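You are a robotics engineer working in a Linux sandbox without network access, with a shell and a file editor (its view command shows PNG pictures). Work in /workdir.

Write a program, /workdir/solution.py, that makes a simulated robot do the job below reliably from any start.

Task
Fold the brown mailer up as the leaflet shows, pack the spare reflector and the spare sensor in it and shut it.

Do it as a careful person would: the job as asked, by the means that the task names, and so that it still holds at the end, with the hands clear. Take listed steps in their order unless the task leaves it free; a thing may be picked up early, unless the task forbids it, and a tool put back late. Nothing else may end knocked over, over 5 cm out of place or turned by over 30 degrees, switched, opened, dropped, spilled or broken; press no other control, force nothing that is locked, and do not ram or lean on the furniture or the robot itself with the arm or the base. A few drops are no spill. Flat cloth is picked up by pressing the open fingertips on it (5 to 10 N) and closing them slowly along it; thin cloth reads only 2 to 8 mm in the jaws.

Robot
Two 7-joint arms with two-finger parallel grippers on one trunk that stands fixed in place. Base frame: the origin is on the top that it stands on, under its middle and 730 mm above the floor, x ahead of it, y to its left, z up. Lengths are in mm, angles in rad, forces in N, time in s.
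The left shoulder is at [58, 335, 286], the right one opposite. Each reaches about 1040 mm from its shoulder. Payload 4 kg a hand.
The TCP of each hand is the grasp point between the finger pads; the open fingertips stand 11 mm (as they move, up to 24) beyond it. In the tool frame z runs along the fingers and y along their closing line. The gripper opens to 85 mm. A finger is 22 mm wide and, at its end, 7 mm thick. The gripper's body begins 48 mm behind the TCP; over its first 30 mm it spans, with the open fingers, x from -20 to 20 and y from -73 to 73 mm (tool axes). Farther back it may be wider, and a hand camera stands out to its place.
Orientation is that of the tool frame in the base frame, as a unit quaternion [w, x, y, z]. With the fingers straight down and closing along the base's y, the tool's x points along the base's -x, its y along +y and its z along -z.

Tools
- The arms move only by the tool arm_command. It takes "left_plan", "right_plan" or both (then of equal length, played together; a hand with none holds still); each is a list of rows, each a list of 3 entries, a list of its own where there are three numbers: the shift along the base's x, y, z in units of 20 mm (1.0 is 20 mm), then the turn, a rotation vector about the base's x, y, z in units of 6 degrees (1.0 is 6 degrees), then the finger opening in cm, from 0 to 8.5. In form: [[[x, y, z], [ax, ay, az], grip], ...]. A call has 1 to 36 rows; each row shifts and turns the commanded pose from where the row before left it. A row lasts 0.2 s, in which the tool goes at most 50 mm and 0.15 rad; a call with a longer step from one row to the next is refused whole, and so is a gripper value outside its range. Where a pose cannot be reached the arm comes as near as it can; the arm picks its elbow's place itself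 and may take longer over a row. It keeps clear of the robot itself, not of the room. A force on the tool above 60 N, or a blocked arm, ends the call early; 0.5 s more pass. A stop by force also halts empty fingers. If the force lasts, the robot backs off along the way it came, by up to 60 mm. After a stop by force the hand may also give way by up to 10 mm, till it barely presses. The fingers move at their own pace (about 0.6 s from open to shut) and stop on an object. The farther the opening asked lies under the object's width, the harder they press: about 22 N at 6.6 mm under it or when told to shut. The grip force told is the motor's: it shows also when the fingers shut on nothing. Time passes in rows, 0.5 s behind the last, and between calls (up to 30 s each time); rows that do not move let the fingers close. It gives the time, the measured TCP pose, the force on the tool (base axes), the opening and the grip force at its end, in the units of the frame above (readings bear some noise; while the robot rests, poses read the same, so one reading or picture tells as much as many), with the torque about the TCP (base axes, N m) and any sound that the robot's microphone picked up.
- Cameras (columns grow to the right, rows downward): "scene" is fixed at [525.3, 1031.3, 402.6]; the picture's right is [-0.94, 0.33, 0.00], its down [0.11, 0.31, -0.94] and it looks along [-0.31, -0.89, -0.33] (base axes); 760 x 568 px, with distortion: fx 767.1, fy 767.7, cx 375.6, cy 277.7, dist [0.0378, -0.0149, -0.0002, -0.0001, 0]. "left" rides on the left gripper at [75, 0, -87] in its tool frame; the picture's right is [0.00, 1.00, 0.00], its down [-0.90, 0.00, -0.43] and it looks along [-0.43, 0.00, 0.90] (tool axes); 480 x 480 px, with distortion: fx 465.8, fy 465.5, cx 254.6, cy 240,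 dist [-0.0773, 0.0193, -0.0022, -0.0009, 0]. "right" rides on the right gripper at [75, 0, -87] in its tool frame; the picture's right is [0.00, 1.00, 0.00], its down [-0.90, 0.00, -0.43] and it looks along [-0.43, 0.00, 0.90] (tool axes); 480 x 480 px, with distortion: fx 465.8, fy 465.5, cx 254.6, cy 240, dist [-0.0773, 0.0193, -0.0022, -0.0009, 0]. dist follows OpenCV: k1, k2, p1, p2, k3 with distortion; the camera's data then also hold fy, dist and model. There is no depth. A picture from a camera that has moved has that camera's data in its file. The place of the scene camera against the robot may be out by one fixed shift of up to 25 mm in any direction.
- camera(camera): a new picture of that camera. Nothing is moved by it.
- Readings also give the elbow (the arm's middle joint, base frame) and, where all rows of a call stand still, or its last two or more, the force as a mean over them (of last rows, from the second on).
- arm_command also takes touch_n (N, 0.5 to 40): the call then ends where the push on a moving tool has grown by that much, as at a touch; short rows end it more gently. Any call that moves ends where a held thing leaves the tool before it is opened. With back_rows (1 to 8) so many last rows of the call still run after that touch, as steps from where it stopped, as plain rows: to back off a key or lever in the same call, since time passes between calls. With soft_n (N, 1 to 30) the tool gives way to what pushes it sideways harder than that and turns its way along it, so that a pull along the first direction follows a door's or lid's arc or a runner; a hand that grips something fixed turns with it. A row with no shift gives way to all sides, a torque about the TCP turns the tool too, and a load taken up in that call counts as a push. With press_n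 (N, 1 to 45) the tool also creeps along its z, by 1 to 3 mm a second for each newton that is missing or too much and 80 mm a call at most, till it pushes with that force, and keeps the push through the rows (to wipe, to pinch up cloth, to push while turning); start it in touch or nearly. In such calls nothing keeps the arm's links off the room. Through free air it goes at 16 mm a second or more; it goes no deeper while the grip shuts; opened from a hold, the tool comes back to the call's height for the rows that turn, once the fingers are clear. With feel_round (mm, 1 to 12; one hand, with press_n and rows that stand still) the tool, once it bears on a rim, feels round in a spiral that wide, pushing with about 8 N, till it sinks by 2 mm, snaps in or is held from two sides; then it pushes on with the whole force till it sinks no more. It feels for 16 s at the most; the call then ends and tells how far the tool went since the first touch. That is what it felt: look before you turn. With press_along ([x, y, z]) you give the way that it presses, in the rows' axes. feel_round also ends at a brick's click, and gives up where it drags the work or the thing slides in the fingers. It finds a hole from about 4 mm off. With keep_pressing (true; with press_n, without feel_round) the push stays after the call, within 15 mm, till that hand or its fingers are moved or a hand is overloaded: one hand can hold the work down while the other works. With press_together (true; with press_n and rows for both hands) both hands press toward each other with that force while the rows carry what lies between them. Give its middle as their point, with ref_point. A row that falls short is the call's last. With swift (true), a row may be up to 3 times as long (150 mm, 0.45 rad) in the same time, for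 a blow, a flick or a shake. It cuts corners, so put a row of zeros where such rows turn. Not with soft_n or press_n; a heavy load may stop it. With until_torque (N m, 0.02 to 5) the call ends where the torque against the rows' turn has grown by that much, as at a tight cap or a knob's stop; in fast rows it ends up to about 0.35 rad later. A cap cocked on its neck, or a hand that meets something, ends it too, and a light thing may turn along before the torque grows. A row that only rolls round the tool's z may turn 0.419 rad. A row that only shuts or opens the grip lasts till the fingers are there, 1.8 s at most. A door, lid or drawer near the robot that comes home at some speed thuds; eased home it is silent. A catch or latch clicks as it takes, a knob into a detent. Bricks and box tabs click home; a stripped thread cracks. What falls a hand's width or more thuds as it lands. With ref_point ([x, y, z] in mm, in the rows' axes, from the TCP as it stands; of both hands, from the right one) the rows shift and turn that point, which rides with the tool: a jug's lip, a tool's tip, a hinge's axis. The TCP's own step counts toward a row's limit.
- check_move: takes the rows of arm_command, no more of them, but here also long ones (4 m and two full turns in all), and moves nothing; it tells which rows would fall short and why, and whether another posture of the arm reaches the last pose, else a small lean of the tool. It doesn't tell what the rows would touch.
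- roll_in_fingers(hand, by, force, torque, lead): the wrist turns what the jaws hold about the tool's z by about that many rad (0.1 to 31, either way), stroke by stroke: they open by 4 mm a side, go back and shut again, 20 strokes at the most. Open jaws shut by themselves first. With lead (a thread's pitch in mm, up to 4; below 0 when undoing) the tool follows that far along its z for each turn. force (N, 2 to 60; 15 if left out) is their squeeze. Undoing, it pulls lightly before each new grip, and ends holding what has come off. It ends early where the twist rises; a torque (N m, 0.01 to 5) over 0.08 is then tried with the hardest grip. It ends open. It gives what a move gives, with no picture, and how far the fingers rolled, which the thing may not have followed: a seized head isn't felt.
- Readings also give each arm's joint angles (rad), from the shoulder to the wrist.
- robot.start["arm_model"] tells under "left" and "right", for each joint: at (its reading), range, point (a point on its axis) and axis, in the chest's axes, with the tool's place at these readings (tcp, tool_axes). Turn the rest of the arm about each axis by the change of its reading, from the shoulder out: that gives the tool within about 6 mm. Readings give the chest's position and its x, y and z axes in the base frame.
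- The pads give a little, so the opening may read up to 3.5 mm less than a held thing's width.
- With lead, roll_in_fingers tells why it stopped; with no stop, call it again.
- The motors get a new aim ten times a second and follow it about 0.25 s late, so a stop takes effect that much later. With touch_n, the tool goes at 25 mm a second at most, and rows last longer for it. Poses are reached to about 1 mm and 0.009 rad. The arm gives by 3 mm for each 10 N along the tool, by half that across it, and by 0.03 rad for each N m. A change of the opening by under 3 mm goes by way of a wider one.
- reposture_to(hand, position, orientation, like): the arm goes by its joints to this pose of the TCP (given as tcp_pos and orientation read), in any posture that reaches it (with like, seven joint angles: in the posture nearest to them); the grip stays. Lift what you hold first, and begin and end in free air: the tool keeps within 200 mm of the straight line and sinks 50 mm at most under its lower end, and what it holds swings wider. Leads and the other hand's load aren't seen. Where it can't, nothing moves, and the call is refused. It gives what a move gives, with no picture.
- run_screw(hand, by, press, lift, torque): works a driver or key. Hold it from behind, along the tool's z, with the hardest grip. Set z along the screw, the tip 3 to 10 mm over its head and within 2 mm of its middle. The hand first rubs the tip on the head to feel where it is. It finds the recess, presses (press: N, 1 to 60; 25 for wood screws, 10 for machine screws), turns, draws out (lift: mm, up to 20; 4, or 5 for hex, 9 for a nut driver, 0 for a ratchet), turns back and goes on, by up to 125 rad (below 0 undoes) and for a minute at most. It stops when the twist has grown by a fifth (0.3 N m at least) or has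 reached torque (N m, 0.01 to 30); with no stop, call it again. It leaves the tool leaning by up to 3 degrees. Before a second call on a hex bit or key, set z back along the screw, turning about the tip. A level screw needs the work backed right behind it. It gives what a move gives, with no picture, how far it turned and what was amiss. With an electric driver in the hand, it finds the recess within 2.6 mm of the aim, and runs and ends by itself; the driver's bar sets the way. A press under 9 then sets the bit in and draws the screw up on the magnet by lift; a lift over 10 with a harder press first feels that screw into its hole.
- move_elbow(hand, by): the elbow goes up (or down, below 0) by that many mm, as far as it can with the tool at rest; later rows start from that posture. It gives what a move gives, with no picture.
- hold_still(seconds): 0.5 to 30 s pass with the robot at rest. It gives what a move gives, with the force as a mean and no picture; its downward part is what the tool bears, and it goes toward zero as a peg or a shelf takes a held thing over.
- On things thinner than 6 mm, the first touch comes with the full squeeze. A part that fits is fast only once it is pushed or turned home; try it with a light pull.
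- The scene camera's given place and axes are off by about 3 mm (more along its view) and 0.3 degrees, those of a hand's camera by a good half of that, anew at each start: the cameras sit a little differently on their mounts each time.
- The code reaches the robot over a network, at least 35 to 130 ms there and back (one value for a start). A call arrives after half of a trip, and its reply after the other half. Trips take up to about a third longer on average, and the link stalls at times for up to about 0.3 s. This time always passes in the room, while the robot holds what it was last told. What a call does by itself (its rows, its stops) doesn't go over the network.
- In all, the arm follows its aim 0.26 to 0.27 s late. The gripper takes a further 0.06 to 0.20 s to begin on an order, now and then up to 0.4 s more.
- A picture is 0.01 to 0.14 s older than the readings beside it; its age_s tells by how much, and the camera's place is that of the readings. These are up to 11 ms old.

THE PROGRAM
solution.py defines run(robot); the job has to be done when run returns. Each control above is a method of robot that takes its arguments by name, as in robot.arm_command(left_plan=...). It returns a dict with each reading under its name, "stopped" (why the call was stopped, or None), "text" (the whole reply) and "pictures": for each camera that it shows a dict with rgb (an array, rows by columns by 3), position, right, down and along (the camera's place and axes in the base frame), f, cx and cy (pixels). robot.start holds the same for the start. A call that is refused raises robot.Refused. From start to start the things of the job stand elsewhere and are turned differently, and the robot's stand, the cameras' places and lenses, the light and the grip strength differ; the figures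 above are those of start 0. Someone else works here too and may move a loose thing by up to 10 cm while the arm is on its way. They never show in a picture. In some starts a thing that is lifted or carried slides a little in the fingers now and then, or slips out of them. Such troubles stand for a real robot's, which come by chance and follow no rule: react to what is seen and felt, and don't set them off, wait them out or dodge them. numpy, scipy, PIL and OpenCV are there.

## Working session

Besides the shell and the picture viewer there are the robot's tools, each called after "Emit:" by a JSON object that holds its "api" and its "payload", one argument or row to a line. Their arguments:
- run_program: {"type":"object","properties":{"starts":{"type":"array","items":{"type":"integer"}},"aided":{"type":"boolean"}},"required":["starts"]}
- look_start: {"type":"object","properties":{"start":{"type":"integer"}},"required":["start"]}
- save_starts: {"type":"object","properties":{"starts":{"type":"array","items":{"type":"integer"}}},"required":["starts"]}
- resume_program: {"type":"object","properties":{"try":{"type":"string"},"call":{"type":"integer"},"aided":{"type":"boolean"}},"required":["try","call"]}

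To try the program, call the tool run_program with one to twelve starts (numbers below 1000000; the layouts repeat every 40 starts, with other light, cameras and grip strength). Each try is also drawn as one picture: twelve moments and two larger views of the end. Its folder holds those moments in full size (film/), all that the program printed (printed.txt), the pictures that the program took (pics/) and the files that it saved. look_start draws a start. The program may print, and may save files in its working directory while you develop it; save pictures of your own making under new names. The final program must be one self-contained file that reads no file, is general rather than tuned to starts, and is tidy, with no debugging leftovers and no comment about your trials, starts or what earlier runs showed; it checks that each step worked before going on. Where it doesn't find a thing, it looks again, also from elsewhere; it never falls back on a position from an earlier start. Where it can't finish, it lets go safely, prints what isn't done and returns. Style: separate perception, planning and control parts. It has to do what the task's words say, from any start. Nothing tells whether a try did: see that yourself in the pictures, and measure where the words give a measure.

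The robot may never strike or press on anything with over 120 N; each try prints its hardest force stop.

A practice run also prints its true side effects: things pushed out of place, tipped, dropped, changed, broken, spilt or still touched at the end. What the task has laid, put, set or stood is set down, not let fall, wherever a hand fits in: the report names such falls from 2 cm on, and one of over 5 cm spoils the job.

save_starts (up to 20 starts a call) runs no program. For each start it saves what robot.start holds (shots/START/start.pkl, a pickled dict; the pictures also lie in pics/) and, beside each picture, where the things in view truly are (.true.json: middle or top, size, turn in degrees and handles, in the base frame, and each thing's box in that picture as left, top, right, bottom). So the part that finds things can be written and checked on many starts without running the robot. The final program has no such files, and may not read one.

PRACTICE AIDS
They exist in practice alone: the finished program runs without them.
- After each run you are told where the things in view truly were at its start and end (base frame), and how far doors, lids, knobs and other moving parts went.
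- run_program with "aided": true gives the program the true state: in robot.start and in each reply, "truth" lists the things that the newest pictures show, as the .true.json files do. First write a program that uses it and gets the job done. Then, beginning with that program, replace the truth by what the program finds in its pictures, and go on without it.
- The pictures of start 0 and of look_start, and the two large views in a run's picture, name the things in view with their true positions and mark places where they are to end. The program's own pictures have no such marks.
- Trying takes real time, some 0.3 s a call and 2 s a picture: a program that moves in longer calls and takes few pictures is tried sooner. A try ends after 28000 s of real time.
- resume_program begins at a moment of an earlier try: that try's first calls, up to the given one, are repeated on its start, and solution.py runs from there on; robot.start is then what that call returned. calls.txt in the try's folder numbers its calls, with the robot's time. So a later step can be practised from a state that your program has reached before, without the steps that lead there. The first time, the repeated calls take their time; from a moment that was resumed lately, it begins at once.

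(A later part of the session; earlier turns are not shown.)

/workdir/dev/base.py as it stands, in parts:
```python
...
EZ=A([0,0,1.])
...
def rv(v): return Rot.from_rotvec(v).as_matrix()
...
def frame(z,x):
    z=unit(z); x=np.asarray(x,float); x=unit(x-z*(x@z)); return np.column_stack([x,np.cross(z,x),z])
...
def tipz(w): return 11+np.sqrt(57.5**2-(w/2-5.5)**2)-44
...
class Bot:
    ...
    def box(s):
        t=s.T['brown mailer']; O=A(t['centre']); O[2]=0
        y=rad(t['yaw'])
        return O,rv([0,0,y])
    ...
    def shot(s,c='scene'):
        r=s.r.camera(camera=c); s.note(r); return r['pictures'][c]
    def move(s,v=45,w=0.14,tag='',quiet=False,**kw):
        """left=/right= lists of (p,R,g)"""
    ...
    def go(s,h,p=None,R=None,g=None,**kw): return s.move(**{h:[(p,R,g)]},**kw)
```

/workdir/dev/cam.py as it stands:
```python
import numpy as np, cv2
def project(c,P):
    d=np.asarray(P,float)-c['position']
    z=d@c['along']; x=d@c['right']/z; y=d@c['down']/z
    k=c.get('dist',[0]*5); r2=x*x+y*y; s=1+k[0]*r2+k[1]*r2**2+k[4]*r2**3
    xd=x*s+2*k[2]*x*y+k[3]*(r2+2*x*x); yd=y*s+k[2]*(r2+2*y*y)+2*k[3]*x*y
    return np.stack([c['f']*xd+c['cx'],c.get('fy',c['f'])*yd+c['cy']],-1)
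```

```bash
cd /workdir; sed -n 1,2p runs/006_start14/printed.txt | cut -c200-; sed -n 3p runs/006_start14/printed.txt | cut -c120-; sed -n 4,24p runs/006_start14/printed.txt | grep -v "^left_\|^right_"; python3 - <<'E'
import pickle,sys,numpy as np,cv2
sys.path.insert(0,'dev')
from cam import *
V=pickle.load(open('runs/007_start14/views.pkl','rb'))
def rect(c,O,u0,u1,v0,v1,s,step=20):
    uu,vv=np.meshgrid(np.arange(u0,u1,1/s),np.arange(v1,v0,-1/s))
    px=project(c,O+uu[...,None]*np.array([-1,0,0])+vv[...,None]*np.array([0,0,1])).astype(np.float32)
    im=cv2.remap(c['rgb'],px[...,0],px[...,1],cv2.INTER_CUBIC)
    im=(255*(im/255.)**0.6).astype(np.uint8)
    for u in range(int(np.ceil(u0/step))*step,u1,step):
        cv2.line(im,(int((u-u0)*s),0),(int((u-u0)*s),8),(255,0,0)); cv2.putText(im,str(u),(int((u-u0)*s)-12,20),0,0.35,(255,255,0))
        for v in range(int(np.ceil(v0/step))*step,v1,step): cv2.circle(im,(int((u-u0)*s),int((v1-v)*s)),1,(0,255,0),-1)
    for v in range(int(np.ceil(v0/step))*step,v1,step):
        cv2.line(im,(0,int((v1-v)*s)),(8,int((v1-v)*s)),(255,0,0)); cv2.putText(im,str(v),(10,int((v1-v)*s)+4),0,0.35,(255,255,0))
    return im
a=[rect(V[i][0],V[i][1][0],-130,130,-40,290,2) for i in (1,2,4)]
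b=[rect(V[i][0],V[i][1][0],-65,65,-30,80,4,10) for i in (6,7,9)]
cv2.imwrite('pics/a.png',np.vstack([np.hstack(a),np.hstack(b)])[...,::-1])
E
```

```text
each, approached as far as the arm can: row 13 (row 13: joint 6, 7 at its end (1 is at the shoulder); short by 12.0 mm and 0.14 rad)
t of reach, approached as far as the arm can: row 1 (row 1: joint 6, 7 at its end (1 is at the shoulder); short by 29.0 mm and 0.035 rad)
 row 9 (left hand): the force on the tool changed by as much as was asked; the commanded pose now lies on the row's line, as far along as the tool got
clock: 14.5
left joints allow a turn about the tool's z of: [2.443, -6.283]
chest position: [-0.1, 0.1, 285.9]
chest axes: [[1.0, 0.0, 0.0], [0.0, 1.0, 0.0], [0.0, 0.0, 1.0]]
stopped in row 9 (left hand): the force on the tool changed by as much as was asked; the commanded pose now lies on the row's line, as far along as the tool got
```

View /workdir/pics/a.png

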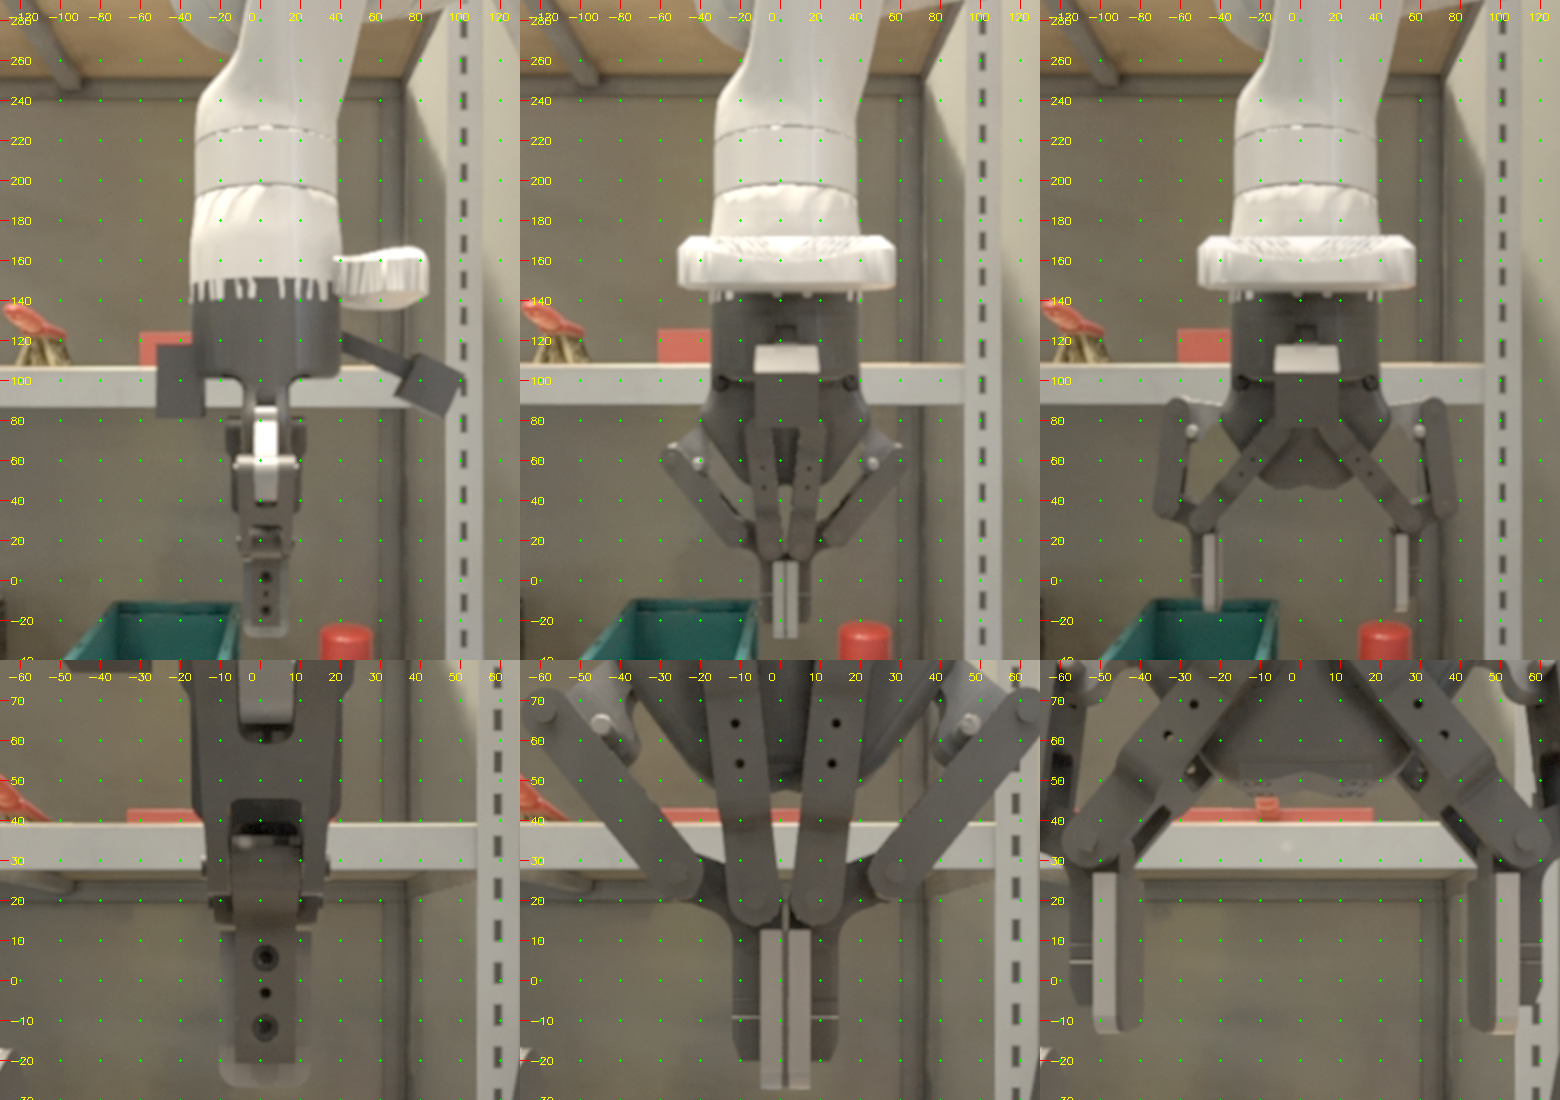

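```bash
cd /workdir; cat > dev/p3.py <<'E'
def run(robot):
    b=Bot(robot); O,M=b.box(); U,V=M[:,0],M[:,1]
    P=lambda u,v,z: O+M@[u,v,z]
    Rl=frame(-EZ,V); 
    Rr=frame(-EZ,U)
    b.move(left=[(P(95,40,150),Rl,0)],right=[(P(-70,-150,150),Rr,0)],quiet=True)
    b.move(left=[(P(95,40,40),Rl,0)],right=[(P(-70,-150,40),Rr,0)],quiet=True)
    b.go('left',P(95,40,20),v=3)
    def tip(R,w,yy): return R@[0,yy,tipz(w)]
    for name,R,w,yy in (('closed',Rr,0,7),('inner',rv(U*rad(3))@Rr,85,-42.5),('tilt',rv(U*rad(20))@Rr,0,7)):
        s=np.sign(R[:,1]@V); t=tip(R,w,s*yy)
        print(name,t)
        b.go('right',P(-70,-134,20)-t,R,w,quiet=True); b.move(right=[(None,None,None)]*3,quiet=True)
        b.go('right',P(-70,-134,0)-t-(EZ*0 if name!='tilt' else -EZ*4.8),v=4)
        z=0 if name!='tilt' else 4.8
        if name=='tilt':
            pass
        for v in (-130,-128.5,-127,-125.5): b.go('right',P(-70,v,z-0.3)-t)
        for a in (3,6,10,15):
            b.go('right',P(-70,-66.5-59*np.cos(rad(a)),z+63*np.sin(rad(a)))-t,tag=str(a))
        if b.T['brown mailer front wall']['now']>5: break
    b.shot()
E
cat dev/base.py dev/p3.py > solution.py
```

```text
(no output)
```

Emit:
{"api": "run_program", "payload": {
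  "starts": [14],
  "aided": true
}}

```text
start 14: the program ran to its end; ended at 38 s after 37 calls; force stops 0; side effects: mailer is still touched; picture: runs/008_start14/film.png
truly, at the start (base frame, mm): brown mailer middle [279.0, 33.0, 2.0], turned 102.0 degrees; spare reflector middle [207.0, 354.0, 9.0], turned 82.0 degrees; brown mailer inside top [275.0, 32.0, 3.0], turned 102.0 degrees; spare sensor middle [159.0, -261.0, 11.0], turned 146.0 degrees; brown mailer left front ear middle [401.0, -79.0, 2.0], turned to -0.0 degrees (shut 90.0, open 0.0); brown mailer right front ear middle [346.0, 185.0, 2.0], turned to -0.0 degrees (shut 90.0, open 0.0); brown mailer left wall top middle [315.0, -138.0, 2.0], turned to 0.0 degrees (shut 90.0, open 0.0); brown mailer left outer wall middle [307.0, -104.0, 2.0], turned to 0.0 degrees (shut 90.0, open 0.0); brown mailer left inner wall middle [321.0, -172.0, 2.0], turned to 0.0 degrees (shut 90.0, open 0.0); brown mailer front wall middle [375.0, 53.0, 2.0], turned to 0.0 degrees (shut 90.0, open 0.0); brown mailer right outer wall middle [251.0, 170.0, 2.0], turned to 0.0 degrees (shut 90.0, open 0.0); brown mailer right wall top middle [244.0, 204.0, 2.0], turned to 0.0 degrees (shut 90.0, open 0.0); brown mailer right inner wall middle [237.0, 238.0, 2.0], turned to 0.0 degrees (shut 90.0, open 0.0); brown mailer left back ear middle [212.0, -118.0, 2.0], turned to 0.0 degrees (shut 90.0, open 0.0); brown mailer right back ear middle [157.0, 146.0, 2.0], turned to 0.0 degrees (shut 90.0, open 0.0); brown mailer back wall middle [183.0, 13.0, 2.0], turned to -0.0 degrees (shut 90.0, open 0.0)
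truly, at the end (base frame, mm): brown mailer middle [277.0, 32.0, 2.0], turned 101.0 degrees; spare reflector middle [207.0, 354.0, 9.0], turned 82.0 degrees; brown mailer inside top [273.0, 31.0, 3.0], turned 101.0 degrees; spare sensor middle [159.0, -261.0, 11.0], turned 146.0 degrees; brown mailer right outer wall middle [251.0, 169.0, 2.0], turned to 0.0 degrees (shut 90.0, open 0.0); brown mailer right back ear middle [157.0, 146.0, 2.0], turned to 0.0 degrees (shut 90.0, open 0.0); brown mailer front wall middle [373.0, 50.0, 2.0], turned to 0.8 degrees (shut 90.0, open 0.0); brown mailer left front ear middle [397.0, -83.0, 2.0], turned to -0.0 degrees (shut 90.0, open 0.0); brown mailer right wall top middle [245.0, 204.0, 2.0], turned to -0.0 degrees (shut 90.0, open 0.0); brown mailer back wall middle [181.0, 14.0, 2.0], turned to 0.0 degrees (shut 90.0, open 0.0); brown mailer right inner wall middle [239.0, 237.0, 2.0], turned to -0.0 degrees (shut 90.0, open 0.0); brown mailer right front ear middle [347.0, 182.0, 2.0], turned to 0.0 degrees (shut 90.0, open 0.0); brown mailer right lid wing middle [62.0, 114.0, 2.0], turned to 0.0 degrees (shut 90.0, open 0.0); brown mailer left outer wall middle [303.0, -106.0, 2.0], turned to -0.0 degrees (shut 90.0, open 0.0); brown mailer left wall top middle [309.0, -140.0, 2.0], turned to -0.0 degrees (shut 90.0, open 0.0); brown mailer lid middle [86.0, -4.0, 2.0], turned to -0.0 degrees (shut 90.0, open 0.0)
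truly, parts that move: brown mailer left front ear turns from 90 (shut) to 0 (open) degrees: -0 at the start, -0 to -0 on the way, -0 at the end; brown mailer right front ear turns from 90 (shut) to 0 (open) degrees: -0 at the start, -0 to -0 on the way, 0 at the end; brown mailer left wall top turns from 90 (shut) to 0 (open) degrees: 0 at the start, 0 to 0 on the way, -0 at the end; brown mailer left outer wall turns from 90 (shut) to 0 (open) degrees: 0 at the start, 0 to 0 on the way, -0 at the end; brown mailer left inner wall turns from 90 (shut) to 0 (open) degrees: 0 at the start, 0 to 0 on the way, -0 at the end; brown mailer front wall turns from 90 (shut) to 0 (open) degrees: 0 at the start, 0 to 4 on the way, 0.8 at the end; brown mailer right outer wall turns from 90 (shut) to 0 (open) degrees: 0 at the start, 0 to 0 on the way, 0 at the end; brown mailer right wall top turns from 90 (shut) to 0 (open) degrees: 0 at the start, 0 to 0 on the way, -0 at the end
-1.5] 0.1 F[ 4.  -1.4  0. ] g0.0/23.9 | box [278.0, 32.0, 2.0] 101.0 t0 F=2 
6 r p[423.4  -9.8  29. ] e[ 0.6 -1.8 -1.8] 0.1 F[ 3.  -1.1 -1.3] g0.0/23.4 | box [278.0, 32.0, 2.0] 101.0 t0 F=4 
10 r p[421.2  -8.3  34.7] e[-1.1 -0.2 -0.5] 0.2 F[ 0.5 -0.3 -1.4] g0.0/23.8 | box [278.0, 32.0, 2.0] 101.0 t0 F=1 
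15 r p[421.   -8.8  40. ] e[-0.2 -0.5 -0.5] 0.1 F[-0.1  0.4 -0.2] g0.0/23.7 | box [278.0, 32.0, 2.0] 101.0 t0 F=1 
inner [ 41.    8.7 -13.2]
 r p[383.7 -16.5  13.1] e[ 0.  -0.2 -0.1] 0.2 F[-0.3  0.   1.7] g85.2/0.0 | box [278.0, 32.0, 2.0] 101.0 t0 F=1 
 r p[379.5 -17.6  13.3] e[-0.3 -0.5  0.4] 0.1 F[1.  0.  0.6] g85.2/0.2 | box [278.0, 32.0, 2.0] 101.0 t0 F=1 
 r p[378.1 -17.6  13.4] e[-0.2 -0.1  0.5] 0.1 F[ 0.5 -0.6 -0.1] g85.2/0.0 | box [278.0, 32.0, 2.0] 101.0 t0 F=1 
 r p[376.9 -17.4  13.5] e[0.1 0.4 0.6] 0.1 F[ 0.4 -0.1 -0.6] g85.2/0.0 | box [278.0, 32.0, 2.0] 101.0 t0 F=1 
 r p[376.5 -17.8  13.3] e[1.1 0.3 0.4] 0.3 F[ 2.   0.6 -0.2] g85.2/0.1 | box [278.0, 32.0, 2.0] 101.0 t0 F=1 
3 r p[375.7 -18.5  16. ] e[ 0.4 -0.4 -0.5] 0.3 F[ 2.8 -0.4 -0.9] g85.2/0.3 | box [278.0, 32.0, 2.0] 101.0 t0 F=3 
6 r p[373.7 -18.8  19.2] e[-1.3 -0.7 -0.6] 0.1 F[ 0.4  0.6 -0.3] g85.2/0.0 | box [277.0, 32.0, 2.0] 101.0 t0 F=1 
10 r p[374.  -18.9  24.6] e[-0.5 -0.6  0.4] 0.2 F[-0.3 -0.4 -1.7] g85.2/0.0 | box [277.0, 32.0, 2.0] 101.0 t0 F=1 
15 r p[372.9 -18.5  30. ] e[-0.5 -0.   0.5] 0.2 F[-0.1 -0.1  0.3] g85.2/0.0 | box [277.0, 32.0, 2.0] 101.0 t0 F=1 
tilt [-14.5  -3.1 -20.4]
 r p[438.5  -4.6  25.5] e[-0.7 -0.1  0.3] 0.2 F[-0.7 -0.1  0.4] g0.0/20.6 | box [277.0, 32.0, 2.0] 101.0 t0 F=1 
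 r p[434.6  -5.3  24.6] e[-0.7  0.1 -0.3] 0.2 F[-1.  -0.4  0.1] g0.0/20.6 | box [277.0, 32.0, 2.0] 101.0 t0 F=1 
 r p[434.3  -6.   25.1] e[ 0.5 -0.3  0.2] 0.2 F[ 0.  -0.3  0.2] g0.0/20.8 | box [277.0, 32.0, 2.0] 101.0 t0 F=1 
 r p[432.5  -5.9  25.3] e[0.2 0.1 0.4] 0.2 F[-0.2  0.3 -0.9] g0.0/21.1 | box [277.0, 32.0, 2.0] 101.0 t0 F=1 
 r p[430.3  -6.5  25.2] e[-0.6 -0.2  0.3] 0.1 F[-0.4  0.2 -0.1] g0.0/20.3 | box [277.0, 32.0, 2.0] 101.0 t0 F=1 
3 r p[430.2  -6.8  28.6] e[-0.6 -0.5  0.1] 0.2 F[ 0.3 -0.3  1.1] g0.0/20.3 | box [277.0, 32.0, 2.0] 101.0 t0 F=1 
6 r p[429.9  -6.8  31.9] e[-0.6 -0.4  0.1] 0.2 F[-0.2  0.5 -0.2] g0.0/21.4 | box [277.0, 32.0, 2.0] 101.0 t0 F=1 
10 r p[429.7  -7.2  35.8] e[-0.3 -0.7 -0.3] 0.2 F[0.2 0.7 0.5] g0.0/21.0 | box [277.0, 32.0, 2.0] 101.0 t0 F=1 
15 r p[428.3  -7.1  41.2] e[-0.6 -0.4 -0.3] 0.2 F[0.  0.6 0.6] g0.0/21.4 | box [277.0, 32.0, 2.0] 101.0 t0 F=1
```

```bash
cd /workdir; head -9 runs/008_start14/printed.txt | cut -c1-250
```

```text
 l p[220.1 118.   26.4] e[-0.   0.4  6.4] 0.4 F[-0.7  1.5 23.4] g0.0/19.4 | box [279.0, 33.0, 2.0] 102.0 t0  
closed [ -6.8  -1.5 -24.2]
 r p[430.8  -5.8  24. ] e[-0.7  0.4 -0.2] 0.0 F[-0.3  0.8  1.6] g0.0/23.5 | box [279.0, 33.0, 2.0] 102.0 t0  
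 r p[428.4  -6.9  23.9] e[ 0.8  0.1 -0. ] 0.1 F[0.6 1.7 3.1] g0.0/23.5 | box [279.0, 33.0, 2.0] 102.0 t0  
 r p[426.7  -7.4  24. ] e[ 0.6 -0.1  0.1] 0.1 F[1.7 0.1 2.3] g0.0/23.0 | box [279.0, 33.0, 2.0] 102.0 t0  
 r p[425.2  -8.1  24. ] e[ 0.6 -0.5  0.1] 0.1 F[2.7 1.6 0.6] g0.0/23.4 | box [279.0, 33.0, 2.0] 102.0 t0  
 r p[424.8  -8.5  24. ] e[ 1.6 -0.6  0.1] 0.1 F[ 3.7 -0.1  1. ] g0.0/22.7 | box [279.0, 33.0, 2.0] 101.0 t0  
3 r p[424.   -9.9  26. ] e[ 0.9 -2.  -1.5] 0.1 F[ 4.  -1.4  0. ] g0.0/23.9 | box [278.0, 32.0, 2.0] 101.0 t0 F=2 
6 r p[423.4  -9.8  29. ] e[ 0.6 -1.8 -1.8] 0.1 F[ 3.  -1.1 -1.3] g0.0/23.4 | box [278.0, 32.0, 2.0] 101.0 t0 F=4 
```

```bash
cd /workdir; cat > dev/p3.py <<'E'
def run(robot):
    b=Bot(robot); O,M=b.box(); U,V=M[:,0],M[:,1]
    P=lambda u,v,z: O+M@[u,v,z]
    def tip(R,w,yy): return R@[0,yy,tipz(w)]
    Rl=rv(V*rad(0))@rv(-U*rad(22))@frame(-EZ,V); tl=tip(Rl,85,0)
    Rr=frame(-EZ,U)
    b.move(left=[(P(40,25,150),Rl,85)],right=[(P(0,-150,150),Rr,0)],quiet=True)
    b.move(left=[(P(40,25,20)-tl,Rl,85)],right=[(P(0,-150,40),Rr,0)],quiet=True)
    b.go('left',P(40,25,0)-tl,v=3)
    s=np.sign(Rr[:,1]@V); t=tip(Rr,0,s*7)
    u=-25
    b.go('right',P(u,-135,15)-t,quiet=True)
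    b.go('right',P(u,-135,-0.3)-t,v=4)
    b.go('right',P(u,-125,-0.3)-t,v=2)
    def wp(a):
        r=58.5 if a<45 else 60
        if a<=90: return P(u,-66.5-r*np.cos(rad(a))-1.5*np.sin(rad(a)),63*np.sin(rad(a))-12*a/90)-t
        return P(u,-66.5-51*np.cos(rad(a))-1.5*np.sin(rad(a)),1.5+51*np.sin(rad(a)))-t
    for a in (5,10,20,30,45,60):
        b.go('right',wp(a),v=3,tag=str(a))
    b.go('right',P(u,-140,45)-t,v=10,tag='rel')
    b.go('right',P(u,-140,10)-t,v=10,tag='rel')
    b.shot()
E
cat dev/base.py dev/p3.py > solution.py
```

```text
(no output)
```

Emit:
{"api": "run_program", "payload": {
  "starts": [14],
  "aided": true
}}

```text
start 14: the program ran to its end; ended at 21 s after 15 calls; force stops 0; side effects: mailer is still touched; picture: runs/009_start14/film.png
truly, at the start (base frame, mm): brown mailer middle [279.0, 33.0, 2.0], turned 102.0 degrees; spare reflector middle [207.0, 354.0, 9.0], turned 82.0 degrees; brown mailer inside top [275.0, 32.0, 3.0], turned 102.0 degrees; spare sensor middle [159.0, -261.0, 11.0], turned 146.0 degrees; brown mailer left front ear middle [401.0, -79.0, 2.0], turned to -0.0 degrees (shut 90.0, open 0.0); brown mailer right front ear middle [346.0, 185.0, 2.0], turned to -0.0 degrees (shut 90.0, open 0.0); brown mailer left wall top middle [315.0, -138.0, 2.0], turned to 0.0 degrees (shut 90.0, open 0.0); brown mailer left outer wall middle [307.0, -104.0, 2.0], turned to 0.0 degrees (shut 90.0, open 0.0); brown mailer left inner wall middle [321.0, -172.0, 2.0], turned to 0.0 degrees (shut 90.0, open 0.0); brown mailer front wall middle [375.0, 53.0, 2.0], turned to 0.0 degrees (shut 90.0, open 0.0); brown mailer right outer wall middle [251.0, 170.0, 2.0], turned to 0.0 degrees (shut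 90.0, open 0.0); brown mailer right wall top middle [244.0, 204.0, 2.0], turned to 0.0 degrees (shut 90.0, open 0.0); brown mailer right inner wall middle [237.0, 238.0, 2.0], turned to 0.0 degrees (shut 90.0, open 0.0); brown mailer left back ear middle [212.0, -118.0, 2.0], turned to 0.0 degrees (shut 90.0, open 0.0); brown mailer right back ear middle [157.0, 146.0, 2.0], turned to 0.0 degrees (shut 90.0, open 0.0); brown mailer back wall middle [183.0, 13.0, 2.0], turned to -0.0 degrees (shut 90.0, open 0.0)
truly, at the end (base frame, mm): brown mailer middle [279.0, 33.0, 2.0], turned 102.0 degrees; spare reflector middle [207.0, 354.0, 9.0], turned 82.0 degrees; brown mailer inside top [275.0, 32.0, 3.0], turned 102.0 degrees; spare sensor middle [159.0, -261.0, 11.0], turned 146.0 degrees; brown mailer front wall middle [375.0, 53.0, 2.0], turned to 0.0 degrees (shut 90.0, open 0.0); brown mailer back wall middle [183.0, 13.0, 2.0], turned to 0.0 degrees (shut 90.0, open 0.0); brown mailer right outer wall middle [251.0, 170.0, 2.0], turned to 0.0 degrees (shut 90.0, open 0.0); brown mailer right back ear middle [157.0, 146.0, 2.0], turned to 0.0 degrees (shut 90.0, open 0.0); brown mailer left front ear middle [401.0, -80.0, 2.0], turned to -0.0 degrees (shut 90.0, open 0.0); brown mailer right wall top middle [244.0, 204.0, 2.0], turned to -0.0 degrees (shut 90.0, open 0.0); brown mailer right front ear middle [347.0, 185.0, 2.0], turned to 0.0 degrees (shut 90.0, open 0.0); brown mailer lid middle [88.0, -6.0, 2.0], turned to -0.0 degrees (shut 90.0, open 0.0); brown mailer right inner wall middle [237.0, 238.0, 2.0], turned to -0.0 degrees (shut 90.0, open 0.0); brown mailer left outer wall middle [307.0, -104.0, 2.0], turned to 0.0 degrees (shut 90.0, open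 0.0); brown mailer right lid wing middle [63.0, 112.0, 2.0], turned to 0.0 degrees (shut 90.0, open 0.0); brown mailer left back ear middle [211.0, -118.0, 2.0], turned to 0.0 degrees (shut 90.0, open 0.0)
truly, parts that move: brown mailer left front ear turns from 90 (shut) to 0 (open) degrees: -0 at the start, -0 to -0 on the way, -0 at the end; brown mailer right front ear turns from 90 (shut) to 0 (open) degrees: -0 at the start, -0 to -0 on the way, 0 at the end; brown mailer left wall top turns from 90 (shut) to 0 (open) degrees: 0 at the start, 0 to 0 on the way, 0 at the end; brown mailer left outer wall turns from 90 (shut) to 0 (open) degrees: 0 at the start, 0 to 0 on the way, 0 at the end; brown mailer left inner wall turns from 90 (shut) to 0 (open) degrees: 0 at the start, 0 to 0 on the way, 0 at the end; brown mailer front wall turns from 90 (shut) to 0 (open) degrees: 0 at the start, 0 to 7.4 on the way, 0 at the end; brown mailer right outer wall turns from 90 (shut) to 0 (open) degrees: 0 at the start, 0 to 0 on the way, 0 at the end; brown mailer right wall top turns from 90 (shut) to 0 (open) degrees: 0 at the start, 0 to 0 on the way, -0 at the end
 l p[242.2  65.9  16.5] e[ 0.  -0.2  6.3] 0.2 F[-1.8 -1.1 20.3] g85.7/1.0 | box [279.0, 33.0, 2.0] 102.0 t0  
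 r p[423.   38.9  23.8] e[-0.1  0.8 -0.1] 0.2 F[ 0.  -1.2  1.3] g0.0/23.3 | box [279.0, 33.0, 2.0] 102.0 t0  
 r p[415.9  37.5  23.9] e[ 2.6  1.5 -0. ] 0.4 F[4.  1.5 1.7] g0.0/23.1 | box [279.0, 33.0, 2.0] 102.0 t0  
5 r p[415.5  36.8  28.9] e[ 2.3  0.8 -0.2] 0.4 F[ 3.8  1.9 -2.6] g0.0/23.7 | box [279.0, 33.0, 2.0] 102.0 t0 F=4 
10 r p[414.9  36.5  32.6] e[ 2.2  0.6 -1.2] 0.4 F[ 3.8  2.  -2. ] g0.0/23.1 | box [279.0, 33.0, 2.0] 102.0 t0 F=7 
20 r p[411.2  36.5  43.3] e[0.8 1.1 0.2] 0.2 F[ 0.   0.2 -1.1] g0.0/23.2 | box [279.0, 33.0, 2.0] 102.0 t0  
30 r p[406.8  35.6  52.3] e[0.4 1.1 0.6] 0.2 F[-0.5  0.1 -0.3] g0.0/23.3 | box [279.0, 33.0, 2.0] 102.0 t0  
45 r p[398.7  33.9  62.4] e[ 0.1  1.  -0.4] 0.2 F[ 0.8 -0.5 -0.6] g0.0/23.6 | box [279.0, 33.0, 2.0] 102.0 t0  
60 r p[386.9  31.3  70.5] e[ 0.2  1.  -0.3] 0.2 F[ 0.1  0.1 -0.3] g0.0/23.5 | box [279.0, 33.0, 2.0] 102.0 t0  
rel r p[429.6  39.8  69.7] e[1.6 0.7 0.5] 0.2 F[ 0.7 -0.8  0.5] g0.0/23.5 | box [279.0, 33.0, 2.0] 102.0 t0  
rel r p[428.9  39.9  33.1] e[ 0.9  0.8 -1.1] 0.2 F[ 0.8  0.2 -0.2] g0.0/23.6 | box [279.0, 33.0, 2.0] 102.0 t0
```

```bash
cd /workdir; cat > dev/p3.py <<'E'
def run(robot):
    b=Bot(robot); O,M=b.box(); U,V=M[:,0],M[:,1]
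    P=lambda u,v,z: O+M@[u,v,z]
    def tip(R,w,yy): return R@[0,yy,tipz(w)]
    Rl=rv(V*rad(0))@rv(-U*rad(22))@frame(-EZ,V); tl=tip(Rl,85,0)
    Rr=frame(-EZ,U)
    b.move(left=[(P(40,25,150),Rl,85)],right=[(P(0,-150,150),Rr,0)],quiet=True)
    b.move(left=[(P(40,25,20)-tl,Rl,85)],right=[(P(0,-150,40),Rr,0)],quiet=True)
    b.go('left',P(40,25,-2)-tl,v=3)
    s=np.sign(Rr[:,1]@V); t=tip(Rr,0,s*7)
    u=-25
    b.go('right',P(u,-135,15)-t,quiet=True)
    b.go('right',P(u,-135,-0.3)-t,v=4)
    b.go('right',P(u,-119,-0.3)-t,v=3)
    for v,z in ((-119,6),(-118,12),(-115,20),(-108,30),(-97,40)):
        b.go('right',P(u,v,z)-t,v=4)
    b.go('right',P(u,-140,20)-t,v=10,tag='rel')
    b.go('right',P(u,-140,2)-t,v=10,tag='rel')
    b.shot()
    for a in (90,110,130):
        b.go('right',P(u,-125,3)-t,v=10,quiet=True)
        b.go('right',P(u,-100,30)-t,v=10)
        for aa in range(70,a+1,20):
            b.go('right',P(u,-66.5-50*np.cos(rad(aa))-1.5*np.sin(rad(aa)),1.5+50*np.sin(rad(aa)))-t,v=10,tag=str(aa))
        b.go('right',P(u,-70,50)-t,v=10,quiet=True)
        b.go('right',P(u,-140,30)-t,v=10,tag='rel')
        b.move(right=[(None,None,None)]*20,tag='wait')
    b.shot()
E
cat dev/base.py dev/p3.py > solution.py
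```

```text
(no output)
```

Emit:
{"api": "run_program", "payload": {
  "starts": [14],
  "aided": true
}}

```text
start 14: the program ran to its end; ended at 61 s after 39 calls; force stops 0; side effects: mailer is still touched; picture: runs/010_start14/film.png
truly, at the start (base frame, mm): brown mailer middle [279.0, 33.0, 2.0], turned 102.0 degrees; spare reflector middle [207.0, 354.0, 9.0], turned 82.0 degrees; brown mailer inside top [275.0, 32.0, 3.0], turned 102.0 degrees; spare sensor middle [159.0, -261.0, 11.0], turned 146.0 degrees; brown mailer left front ear middle [401.0, -79.0, 2.0], turned to -0.0 degrees (shut 90.0, open 0.0); brown mailer right front ear middle [346.0, 185.0, 2.0], turned to -0.0 degrees (shut 90.0, open 0.0); brown mailer left wall top middle [315.0, -138.0, 2.0], turned to 0.0 degrees (shut 90.0, open 0.0); brown mailer left outer wall middle [307.0, -104.0, 2.0], turned to 0.0 degrees (shut 90.0, open 0.0); brown mailer left inner wall middle [321.0, -172.0, 2.0], turned to 0.0 degrees (shut 90.0, open 0.0); brown mailer front wall middle [375.0, 53.0, 2.0], turned to 0.0 degrees (shut 90.0, open 0.0); brown mailer right outer wall middle [251.0, 170.0, 2.0], turned to 0.0 degrees (shut 90.0, open 0.0); brown mailer right wall top middle [244.0, 204.0, 2.0], turned to 0.0 degrees (shut 90.0, open 0.0); brown mailer right inner wall middle [237.0, 238.0, 2.0], turned to 0.0 degrees (shut 90.0, open 0.0); brown mailer left back ear middle [212.0, -118.0, 2.0], turned to 0.0 degrees (shut 90.0, open 0.0); brown mailer right back ear middle [157.0, 146.0, 2.0], turned to 0.0 degrees (shut 90.0, open 0.0); brown mailer back wall middle [183.0, 13.0, 2.0], turned to -0.0 degrees (shut 90.0, open 0.0)
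truly, at the end (base frame, mm): brown mailer middle [278.0, 32.0, 2.0], turned 101.0 degrees; spare reflector middle [207.0, 354.0, 9.0], turned 82.0 degrees; brown mailer inside top [274.0, 32.0, 3.0], turned 101.0 degrees; spare sensor middle [159.0, -261.0, 11.0], turned 146.0 degrees; brown mailer front wall middle [357.0, 48.0, 29.0], turned to 62.3 degrees (shut 90.0, open 0.0); brown mailer back wall middle [181.0, 13.0, 2.0], turned to 0.0 degrees (shut 90.0, open 0.0); brown mailer right outer wall middle [251.0, 170.0, 2.0], turned to 0.0 degrees (shut 90.0, open 0.0); brown mailer right back ear middle [157.0, 146.0, 2.0], turned to 0.0 degrees (shut 90.0, open 0.0); brown mailer left front ear middle [383.0, -84.0, 28.0], turned to -0.0 degrees (shut 90.0, open 0.0); brown mailer right wall top middle [244.0, 204.0, 2.0], turned to -0.0 degrees (shut 90.0, open 0.0); brown mailer right front ear middle [331.0, 180.0, 28.0], turned to 0.0 degrees (shut 90.0, open 0.0); brown mailer lid middle [87.0, -5.0, 2.0], turned to -0.0 degrees (shut 90.0, open 0.0); brown mailer right inner wall middle [237.0, 238.0, 2.0], turned to -0.0 degrees (shut 90.0, open 0.0); brown mailer left outer wall middle [305.0, -105.0, 2.0], turned to 0.0 degrees (shut 90.0, open 0.0); brown mailer right lid wing middle [62.0, 113.0, 2.0], turned to 0.0 degrees (shut 90.0, open 0.0); brown mailer left back ear middle [209.0, -119.0, 2.0], turned to 0.0 degrees (shut 90.0, open 0.0)
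truly, parts that move: brown mailer left front ear turns from 90 (shut) to 0 (open) degrees: -0 at the start, -0 to -0 on the way, -0 at the end; brown mailer right front ear turns from 90 (shut) to 0 (open) degrees: -0 at the start, -0 to -0 on the way, 0 at the end; brown mailer left wall top turns from 90 (shut) to 0 (open) degrees: 0 at the start, 0 to 0 on the way, -0 at the end; brown mailer left outer wall turns from 90 (shut) to 0 (open) degrees: 0 at the start, 0 to 0 on the way, 0 at the end; brown mailer left inner wall turns from 90 (shut) to 0 (open) degrees: 0 at the start, 0 to 0 on the way, 0 at the end; brown mailer front wall turns from 90 (shut) to 0 (open) degrees: 0 at the start, 0 to 125.2 on the way, 62.3 at the end; brown mailer right outer wall turns from 90 (shut) to 0 (open) degrees: 0 at the start, 0 to 0 on the way, 0 at the end; brown mailer right wall top turns from 90 (shut) to 0 (open) degrees: 0 at the start, 0 to 0 on the way, -0 at the end
 0.9 F[11.   1.5  1.4] g0.0/23.3 | box [278.0, 32.0, 2.0] 101.0 t0 F=32 
 r p[395.   30.9  68.5] e[9.1 0.7 4.3] 1.2 F[10.5  1.3  5.9] g0.0/23.4 | box [278.0, 32.0, 2.0] 101.0 t0 F=46 
rel r p[428.3  39.1  43.1] e[ 0.3 -0.  -1.1] 0.3 F[-0.3 -1.4  0.2] g0.0/22.9 | box [278.0, 32.0, 2.0] 101.0 t0 F=19 
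rel r p[427.9  39.   26.4] e[-0.1 -0.1  0.2] 0.1 F[ 0.4 -0.2  1. ] g0.0/23.4 | box [278.0, 32.0, 2.0] 101.0 t0 F=19 
 r p[394.6  32.8  58.7] e[5.7 2.  4.5] 0.8 F[7.7 4.5 4.7] g0.0/23.6 | box [278.0, 32.0, 2.0] 101.0 t0 F=57 
70 r p[376.   27.3  73. ] e[ 1.8 -0.4  0.3] 0.2 F[ 3.1 -0.2 -0.9] g0.0/23.0 | box [278.0, 32.0, 2.0] 101.0 t0 F=76 
90 r p[359.1  23.9  75.8] e[ 1.5 -0.2  0.1] 0.2 F[ 4.3  0.1 -1. ] g0.0/22.6 | box [278.0, 32.0, 2.0] 101.0 t0 F=92 
rel r p[429.5  39.7  54.9] e[1.5 0.6 0.7] 0.1 F[-0.2  0.5  0.4] g0.0/23.0 | box [278.0, 32.0, 2.0] 101.0 t0 F=46 
wait r p[429.1  39.5  54.9] e[1.1 0.4 0.7] 0.1 F[ 0.3 -0.8 -0.1] g0.0/23.6 | box [278.0, 32.0, 2.0] 101.0 t0 F=46 
 r p[389.5  29.7  54. ] e[ 0.6 -1.1 -0.2] 0.2 F[ 1.5  1.2 -0.8] g0.0/23.3 | box [278.0, 32.0, 2.0] 101.0 t0 F=63 
70 r p[374.6  26.9  73.9] e[ 0.4 -0.8  1.2] 0.1 F[ 1.5 -0.1 -2.1] g0.0/23.5 | box [278.0, 32.0, 2.0] 101.0 t0 F=78 
90 r p[359.3  23.7  75.7] e[ 1.7 -0.4 -0. ] 0.3 F[ 2.9  1.1 -1.4] g0.0/23.4 | box [278.0, 32.0, 2.0] 101.0 t0 F=92 
110 r p[342.1  20.3  73.3] e[ 1.4 -0.3  0.6] 0.3 F[ 2.5 -0.4  1.4] g0.0/23.2 | box [278.0, 32.0, 2.0] 101.0 t0 F=108 
rel r p[427.5  39.4  55.3] e[-0.5  0.3  1.1] 0.3 F[-0.4 -0.7 -0.1] g0.0/23.1 | box [278.0, 32.0, 2.0] 101.0 t0 F=53 
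wait r p[428.   38.8  55.8] e[ 0.  -0.3  1.6] 0.1 F[-0.9  0.6 -0.5] g0.0/23.2 | box [278.0, 32.0, 2.0] 101.0 t0 F=53 
 r p[390.   30.4  55.1] e[ 1.1 -0.4  0.9] 0.2 F[ 0.9 -0.3 -0.1] g0.0/23.7 | box [278.0, 32.0, 2.0] 101.0 t0 F=62 
70 r p[375.   26.5  73.7] e[ 0.8 -1.2  1. ] 0.2 F[ 1.3  0.3 -0.1] g0.0/23.4 | box [278.0, 32.0, 2.0] 101.0 t0 F=77 
90 r p[359.9  23.5  76.1] e[ 2.3 -0.6  0.4] 0.2 F[ 1.6  1.3 -1.2] g0.0/23.3 | box [278.0, 32.0, 2.0] 101.0 t0 F=92 
110 r p[343.   19.9  73.7] e[ 2.3 -0.7  1. ] 0.3 F[ 2.5  1.1 -0.3] g0.0/23.3 | box [278.0, 32.0, 2.0] 101.0 t0 F=108 
130 r p[327.5  16.9  66.2] e[ 1.7 -0.5  2.2] 0.3 F[2.6 1.5 0.9] g0.0/23.5 | box [278.0, 32.0, 2.0] 101.0 t0 F=125 
rel r p[429.   38.   54.3] e[ 1.  -1.1  0.1] 0.3 F[-0.2  0.9 -0.1] g0.0/23.4 | box [278.0, 32.0, 2.0] 101.0 t0 F=62 
wait r p[428.8  38.1  54.6] e[ 0.8 -1.   0.4] 0.1 F[-0.9  0.  -0.2] g0.0/22.9 | box [278.0, 32.0, 2.0] 101.0 t0 F=62
```

```bash
cd /workdir; cat > dev/p3.py <<'E'
def run(robot):
    b=Bot(robot); b.g['right']=0; b.shot(); O,M=b.box(); U,V=M[:,0],M[:,1]
    P=lambda u,v,z: O+M@[u,v,z]
    def tip(R,w,yy): return R@[0,yy,tipz(w)]
    Rl=frame(-EZ,U); tl=tip(Rl,85,0)
    Rr=frame(-EZ,U)
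    b.go('left',b.c['left'][0]+EZ*40,quiet=True)
    b.go('left',P(200,0,40)-tl,Rl,quiet=True)
    b.go('left',P(200,0,10)-tl,Rl,quiet=True)
    b.go('left',P(200,0,-4)-tl,v=3)
    s=np.sign(Rr[:,1]@V); t=tip(Rr,0,s*7); u=20
    b.go('right',P(u,-100,30)-t,v=10,quiet=True)
    for aa in (70,90,110,130,150,160,170,175,180):
        b.go('right',P(u,-66.5-50*np.cos(rad(aa))-1.5*np.sin(rad(aa)),3+50*np.sin(rad(aa)))-t,v=10,tag=str(aa),quiet=aa<130)
    b.shot()
    for aa in (150,120,90,70):
        b.go('right',P(u,-66.5-50*np.cos(rad(aa))-1.5*np.sin(rad(aa)),3+50*np.sin(rad(aa)))-t,v=10,quiet=aa>70)
    b.go('right',P(u,-100,80)-t,quiet=True)
    b.go('right',P(u,-30,80)-t,quiet=True)
    t=tip(Rr,0,-s*7)
    for aa in (100,70,45,20,5,45,90):
        b.go('right',P(u,-66.5-50*np.cos(rad(aa))+1.5*np.sin(rad(aa)),3+50*np.sin(rad(aa)))-t,v=10,quiet=aa not in(5,90))
E
cat dev/base.py dev/p3.py > solution.py
```

```text
(no output)
```

Emit:
{"api": "resume_program", "payload": {
  "try": "010_start14",
  "call": 39,
  "aided": true
}}

```text
start 14: the program ran to its end; ended at 94 s after 30 calls; force stops 0; side effects: none; picture: runs/011_start14/film.png
truly, at the start (base frame, mm): brown mailer middle [279.0, 33.0, 2.0], turned 102.0 degrees; spare reflector middle [207.0, 354.0, 9.0], turned 82.0 degrees; brown mailer inside top [275.0, 32.0, 3.0], turned 102.0 degrees; spare sensor middle [159.0, -261.0, 11.0], turned 146.0 degrees; brown mailer left front ear middle [401.0, -79.0, 2.0], turned to -0.0 degrees (shut 90.0, open 0.0); brown mailer right front ear middle [346.0, 185.0, 2.0], turned to -0.0 degrees (shut 90.0, open 0.0); brown mailer left wall top middle [315.0, -138.0, 2.0], turned to 0.0 degrees (shut 90.0, open 0.0); brown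 mailer left outer wall middle [307.0, -104.0, 2.0], turned to 0.0 degrees (shut 90.0, open 0.0); brown mailer left inner wall middle [321.0, -172.0, 2.0], turned to 0.0 degrees (shut 90.0, open 0.0); brown mailer front wall middle [375.0, 53.0, 2.0], turned to 0.0 degrees (shut 90.0, open 0.0); brown mailer right outer wall middle [251.0, 170.0, 2.0], turned to 0.0 degrees (shut 90.0, open 0.0); brown mailer right wall top middle [244.0, 204.0, 2.0], turned to 0.0 degrees (shut 90.0, open 0.0); brown mailer right inner wall middle [237.0, 238.0, 2.0], turned to 0.0 degrees (shut 90.0, open 0.0); brown mailer left back ear middle [212.0, -118.0, 2.0], turned to 0.0 degrees (shut 90.0, open 0.0); brown mailer right back ear middle [157.0, 146.0, 2.0], turned to 0.0 degrees (shut 90.0, open 0.0); brown mailer back wall middle [183.0, 13.0, 2.0], turned to -0.0 degrees (shut 90.0, open 0.0)
truly, at the end (base frame, mm): brown mailer middle [255.0, 34.0, 2.0], turned 100.0 degrees; spare reflector middle [207.0, 354.0, 9.0], turned 82.0 degrees; brown mailer inside top [252.0, 33.0, 3.0], turned 100.0 degrees; spare sensor middle [159.0, -261.0, 11.0], turned 146.0 degrees; brown mailer front wall middle [347.0, 50.0, 18.0], turned to 31.7 degrees (shut 90.0, open 0.0); brown mailer right outer wall middle [231.0, 171.0, 2.0], turned to 0.0 degrees (shut 90.0, open 0.0); brown mailer right front ear middle [324.0, 182.0, 16.0], turned to -2.4 degrees (shut 90.0, open 0.0); brown mailer right back ear middle [137.0, 150.0, 2.0], turned to 0.0 degrees (shut 90.0, open 0.0); brown mailer right inner wall middle [219.0, 240.0, 2.0], turned to -0.0 degrees (shut 90.0, open 0.0); brown mailer back wall middle [159.0, 17.0, 2.0], turned to -0.3 degrees (shut 90.0, open 0.0);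 brown mailer left front ear middle [370.0, -83.0, 17.0], turned to -0.0 degrees (shut 90.0, open 0.0); brown mailer left outer wall middle [280.0, -104.0, 2.0], turned to 0.0 degrees (shut 90.0, open 0.0); brown mailer right lid wing middle [41.0, 118.0, 2.0], turned to 0.0 degrees (shut 90.0, open 0.0); brown mailer left wall top middle [286.0, -139.0, 2.0], turned to 0.0 degrees (shut 90.0, open 0.0); brown mailer lid middle [64.0, 0.0, 2.0], turned to 0.2 degrees (shut 90.0, open 0.0); brown mailer left back ear middle [184.0, -116.0, 2.0], turned to 0.0 degrees (shut 90.0, open 0.0)
truly, parts that move: brown mailer left front ear turns from 90 (shut) to 0 (open) degrees: -0 at the start, -0 to -0 on the way, -0 at the end; brown mailer right front ear turns from 90 (shut) to 0 (open) degrees: -0 at the start, -25.9 to -0 on the way, -2.4 at the end; brown mailer left wall top turns from 90 (shut) to 0 (open) degrees: 0 at the start, 0 to 0 on the way, 0 at the end; brown mailer left outer wall turns from 90 (shut) to 0 (open) degrees: 0 at the start, 0 to 0.1 on the way, 0 at the end; brown mailer left inner wall turns from 90 (shut) to 0 (open) degrees: 0 at the start, 0 to 0 on the way, -0 at the end; brown mailer front wall turns from 90 (shut) to 0 (open) degrees: 0 at the start, 0 to 125.1 on the way, 31.7 at the end; brown mailer right outer wall turns from 90 (shut) to 0 (open) degrees: 0 at the start, 0 to 0 on the way, 0 at the end; brown mailer right wall top turns from 90 (shut) to 0 (open) degrees: 0 at the start, 0 to 0 on the way, 0 at the end
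 l p[242.9 123.9  44.3] e[   3.1 -104.4   37.3] 0.5 F[-0.7 -0.1  0.1] g85.0/0.0 | box [278.0, 32.0, 2.0] 101.0 t0 F=62  left hand out of reach, approached as far as the arm can: row 2 (row 2: joint 4 at its end (1 is at the shoulder); short by 4.0 mm and 0.0 rad)
130 r p[316.3  59.   64.8] e[ 0.4 -0.7 -0.7] 0.0 F[0.9 0.4 0.4] g0.0/23.3 | box [236.0, 27.0, 2.0] 101.0 t0 F=86 
150 r p[306.8  57.4  52.7] e[ 2.2 -0.1  0.5] 0.2 F[ 4.3 -0.4  1.9] g0.0/23.6 | box [236.0, 27.0, 2.0] 101.0 t0 F=98 rfe=-2 
160 r p[303.6  57.5  46.9] e[2.9 0.7 2.6] 0.4 F[5.2 1.1 4.1] g0.0/23.8 | box [236.0, 28.0, 2.0] 102.0 t0 F=104 rfe=-11 
170 r p[302.1  57.8  41.7] e[3.8 1.5 5.8] 0.5 F[ 5.7  0.8 11.1] g0.0/23.6 | box [236.0, 28.0, 2.0] 102.0 t0 F=110 rfe=-21 
175 r p[301.8  58.   39.8] e[4.2 1.8 8.2] 0.5 F[ 5.2 -0.4 14.8] g0.0/23.1 | box [236.0, 28.0, 2.0] 102.0 t0 F=112 rfe=-26 
180 r p[301.7  58.   39.7] e[ 4.4  1.9 12.5] 0.5 F[ 4.2 -3.3 25.1] g0.0/23.6 | box [236.0, 28.0, 2.0] 102.0 t0 F=112 rfe=-26 
 r p[364.3  69.3  74.2] e[-0.2  0.1 -0. ] 0.1 F[0.7 1.  0.5] g0.0/23.2 | box [236.0, 29.0, 2.0] 102.0 t0 F=64 rfe=-9 
 r p[380.7  72.2  30.9] e[-0.7 -0.3 -0.7] 0.1 F[0.1 1.4 0.8] g0.0/23.7 | box [259.0, 35.0, 7.0] 100.0 t4 F=8 B=-1 
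 r p[330.4  63.   77.4] e[-0.7  0.3  0.2] 0.1 F[-0.2  0.3  0.2] g0.0/23.2 | box [255.0, 34.0, 2.0] 100.0 t0 F=32 rfe=-2
```

```bash
cd /workdir; cat > dev/top.py <<'E'
import pickle,sys,numpy as np,cv2
sys.path.insert(0,'dev')
from cam import *
s=0.2
ims=[]
for k in range(40):
    c=pickle.load(open(f'shots/{k}/start.pkl','rb'))['pictures']['scene']
    yy,xx=np.meshgrid(np.arange(700,-700,-1/s),np.arange(650,-350,-1/s))
    P=np.stack([xx,yy,0*xx],-1)
    px=project(c,P).astype(np.float32)
    px[(P-c['position'])@c['along']<50]=-10
    im=cv2.remap(cv2.GaussianBlur(c['rgb'],(3,3),0),px[...,0],px[...,1],cv2.INTER_LINEAR)
    f=lambda x,y:(int((700-y)*s),int((650-x)*s))
    for x in (300,400): cv2.line(im,f(x,700),f(x,-700),(255,255,0) if x==300 else (0,255,0))
    for p in ((0,0),(60,330),(60,-330)): cv2.circle(im,f(*p),9,(255,0,0))
    cv2.putText(im,str(k),(2,14),0,0.5,(255,255,255),2)
    ims.append(im)
ims+= [ims[0]*0]*2
cv2.imwrite('pics/a.png',np.vstack([np.hstack(ims[i:i+7]) for i in range(0,42,7)])[...,::-1])
E
python3 dev/top.py
```

```text
(no output)
```

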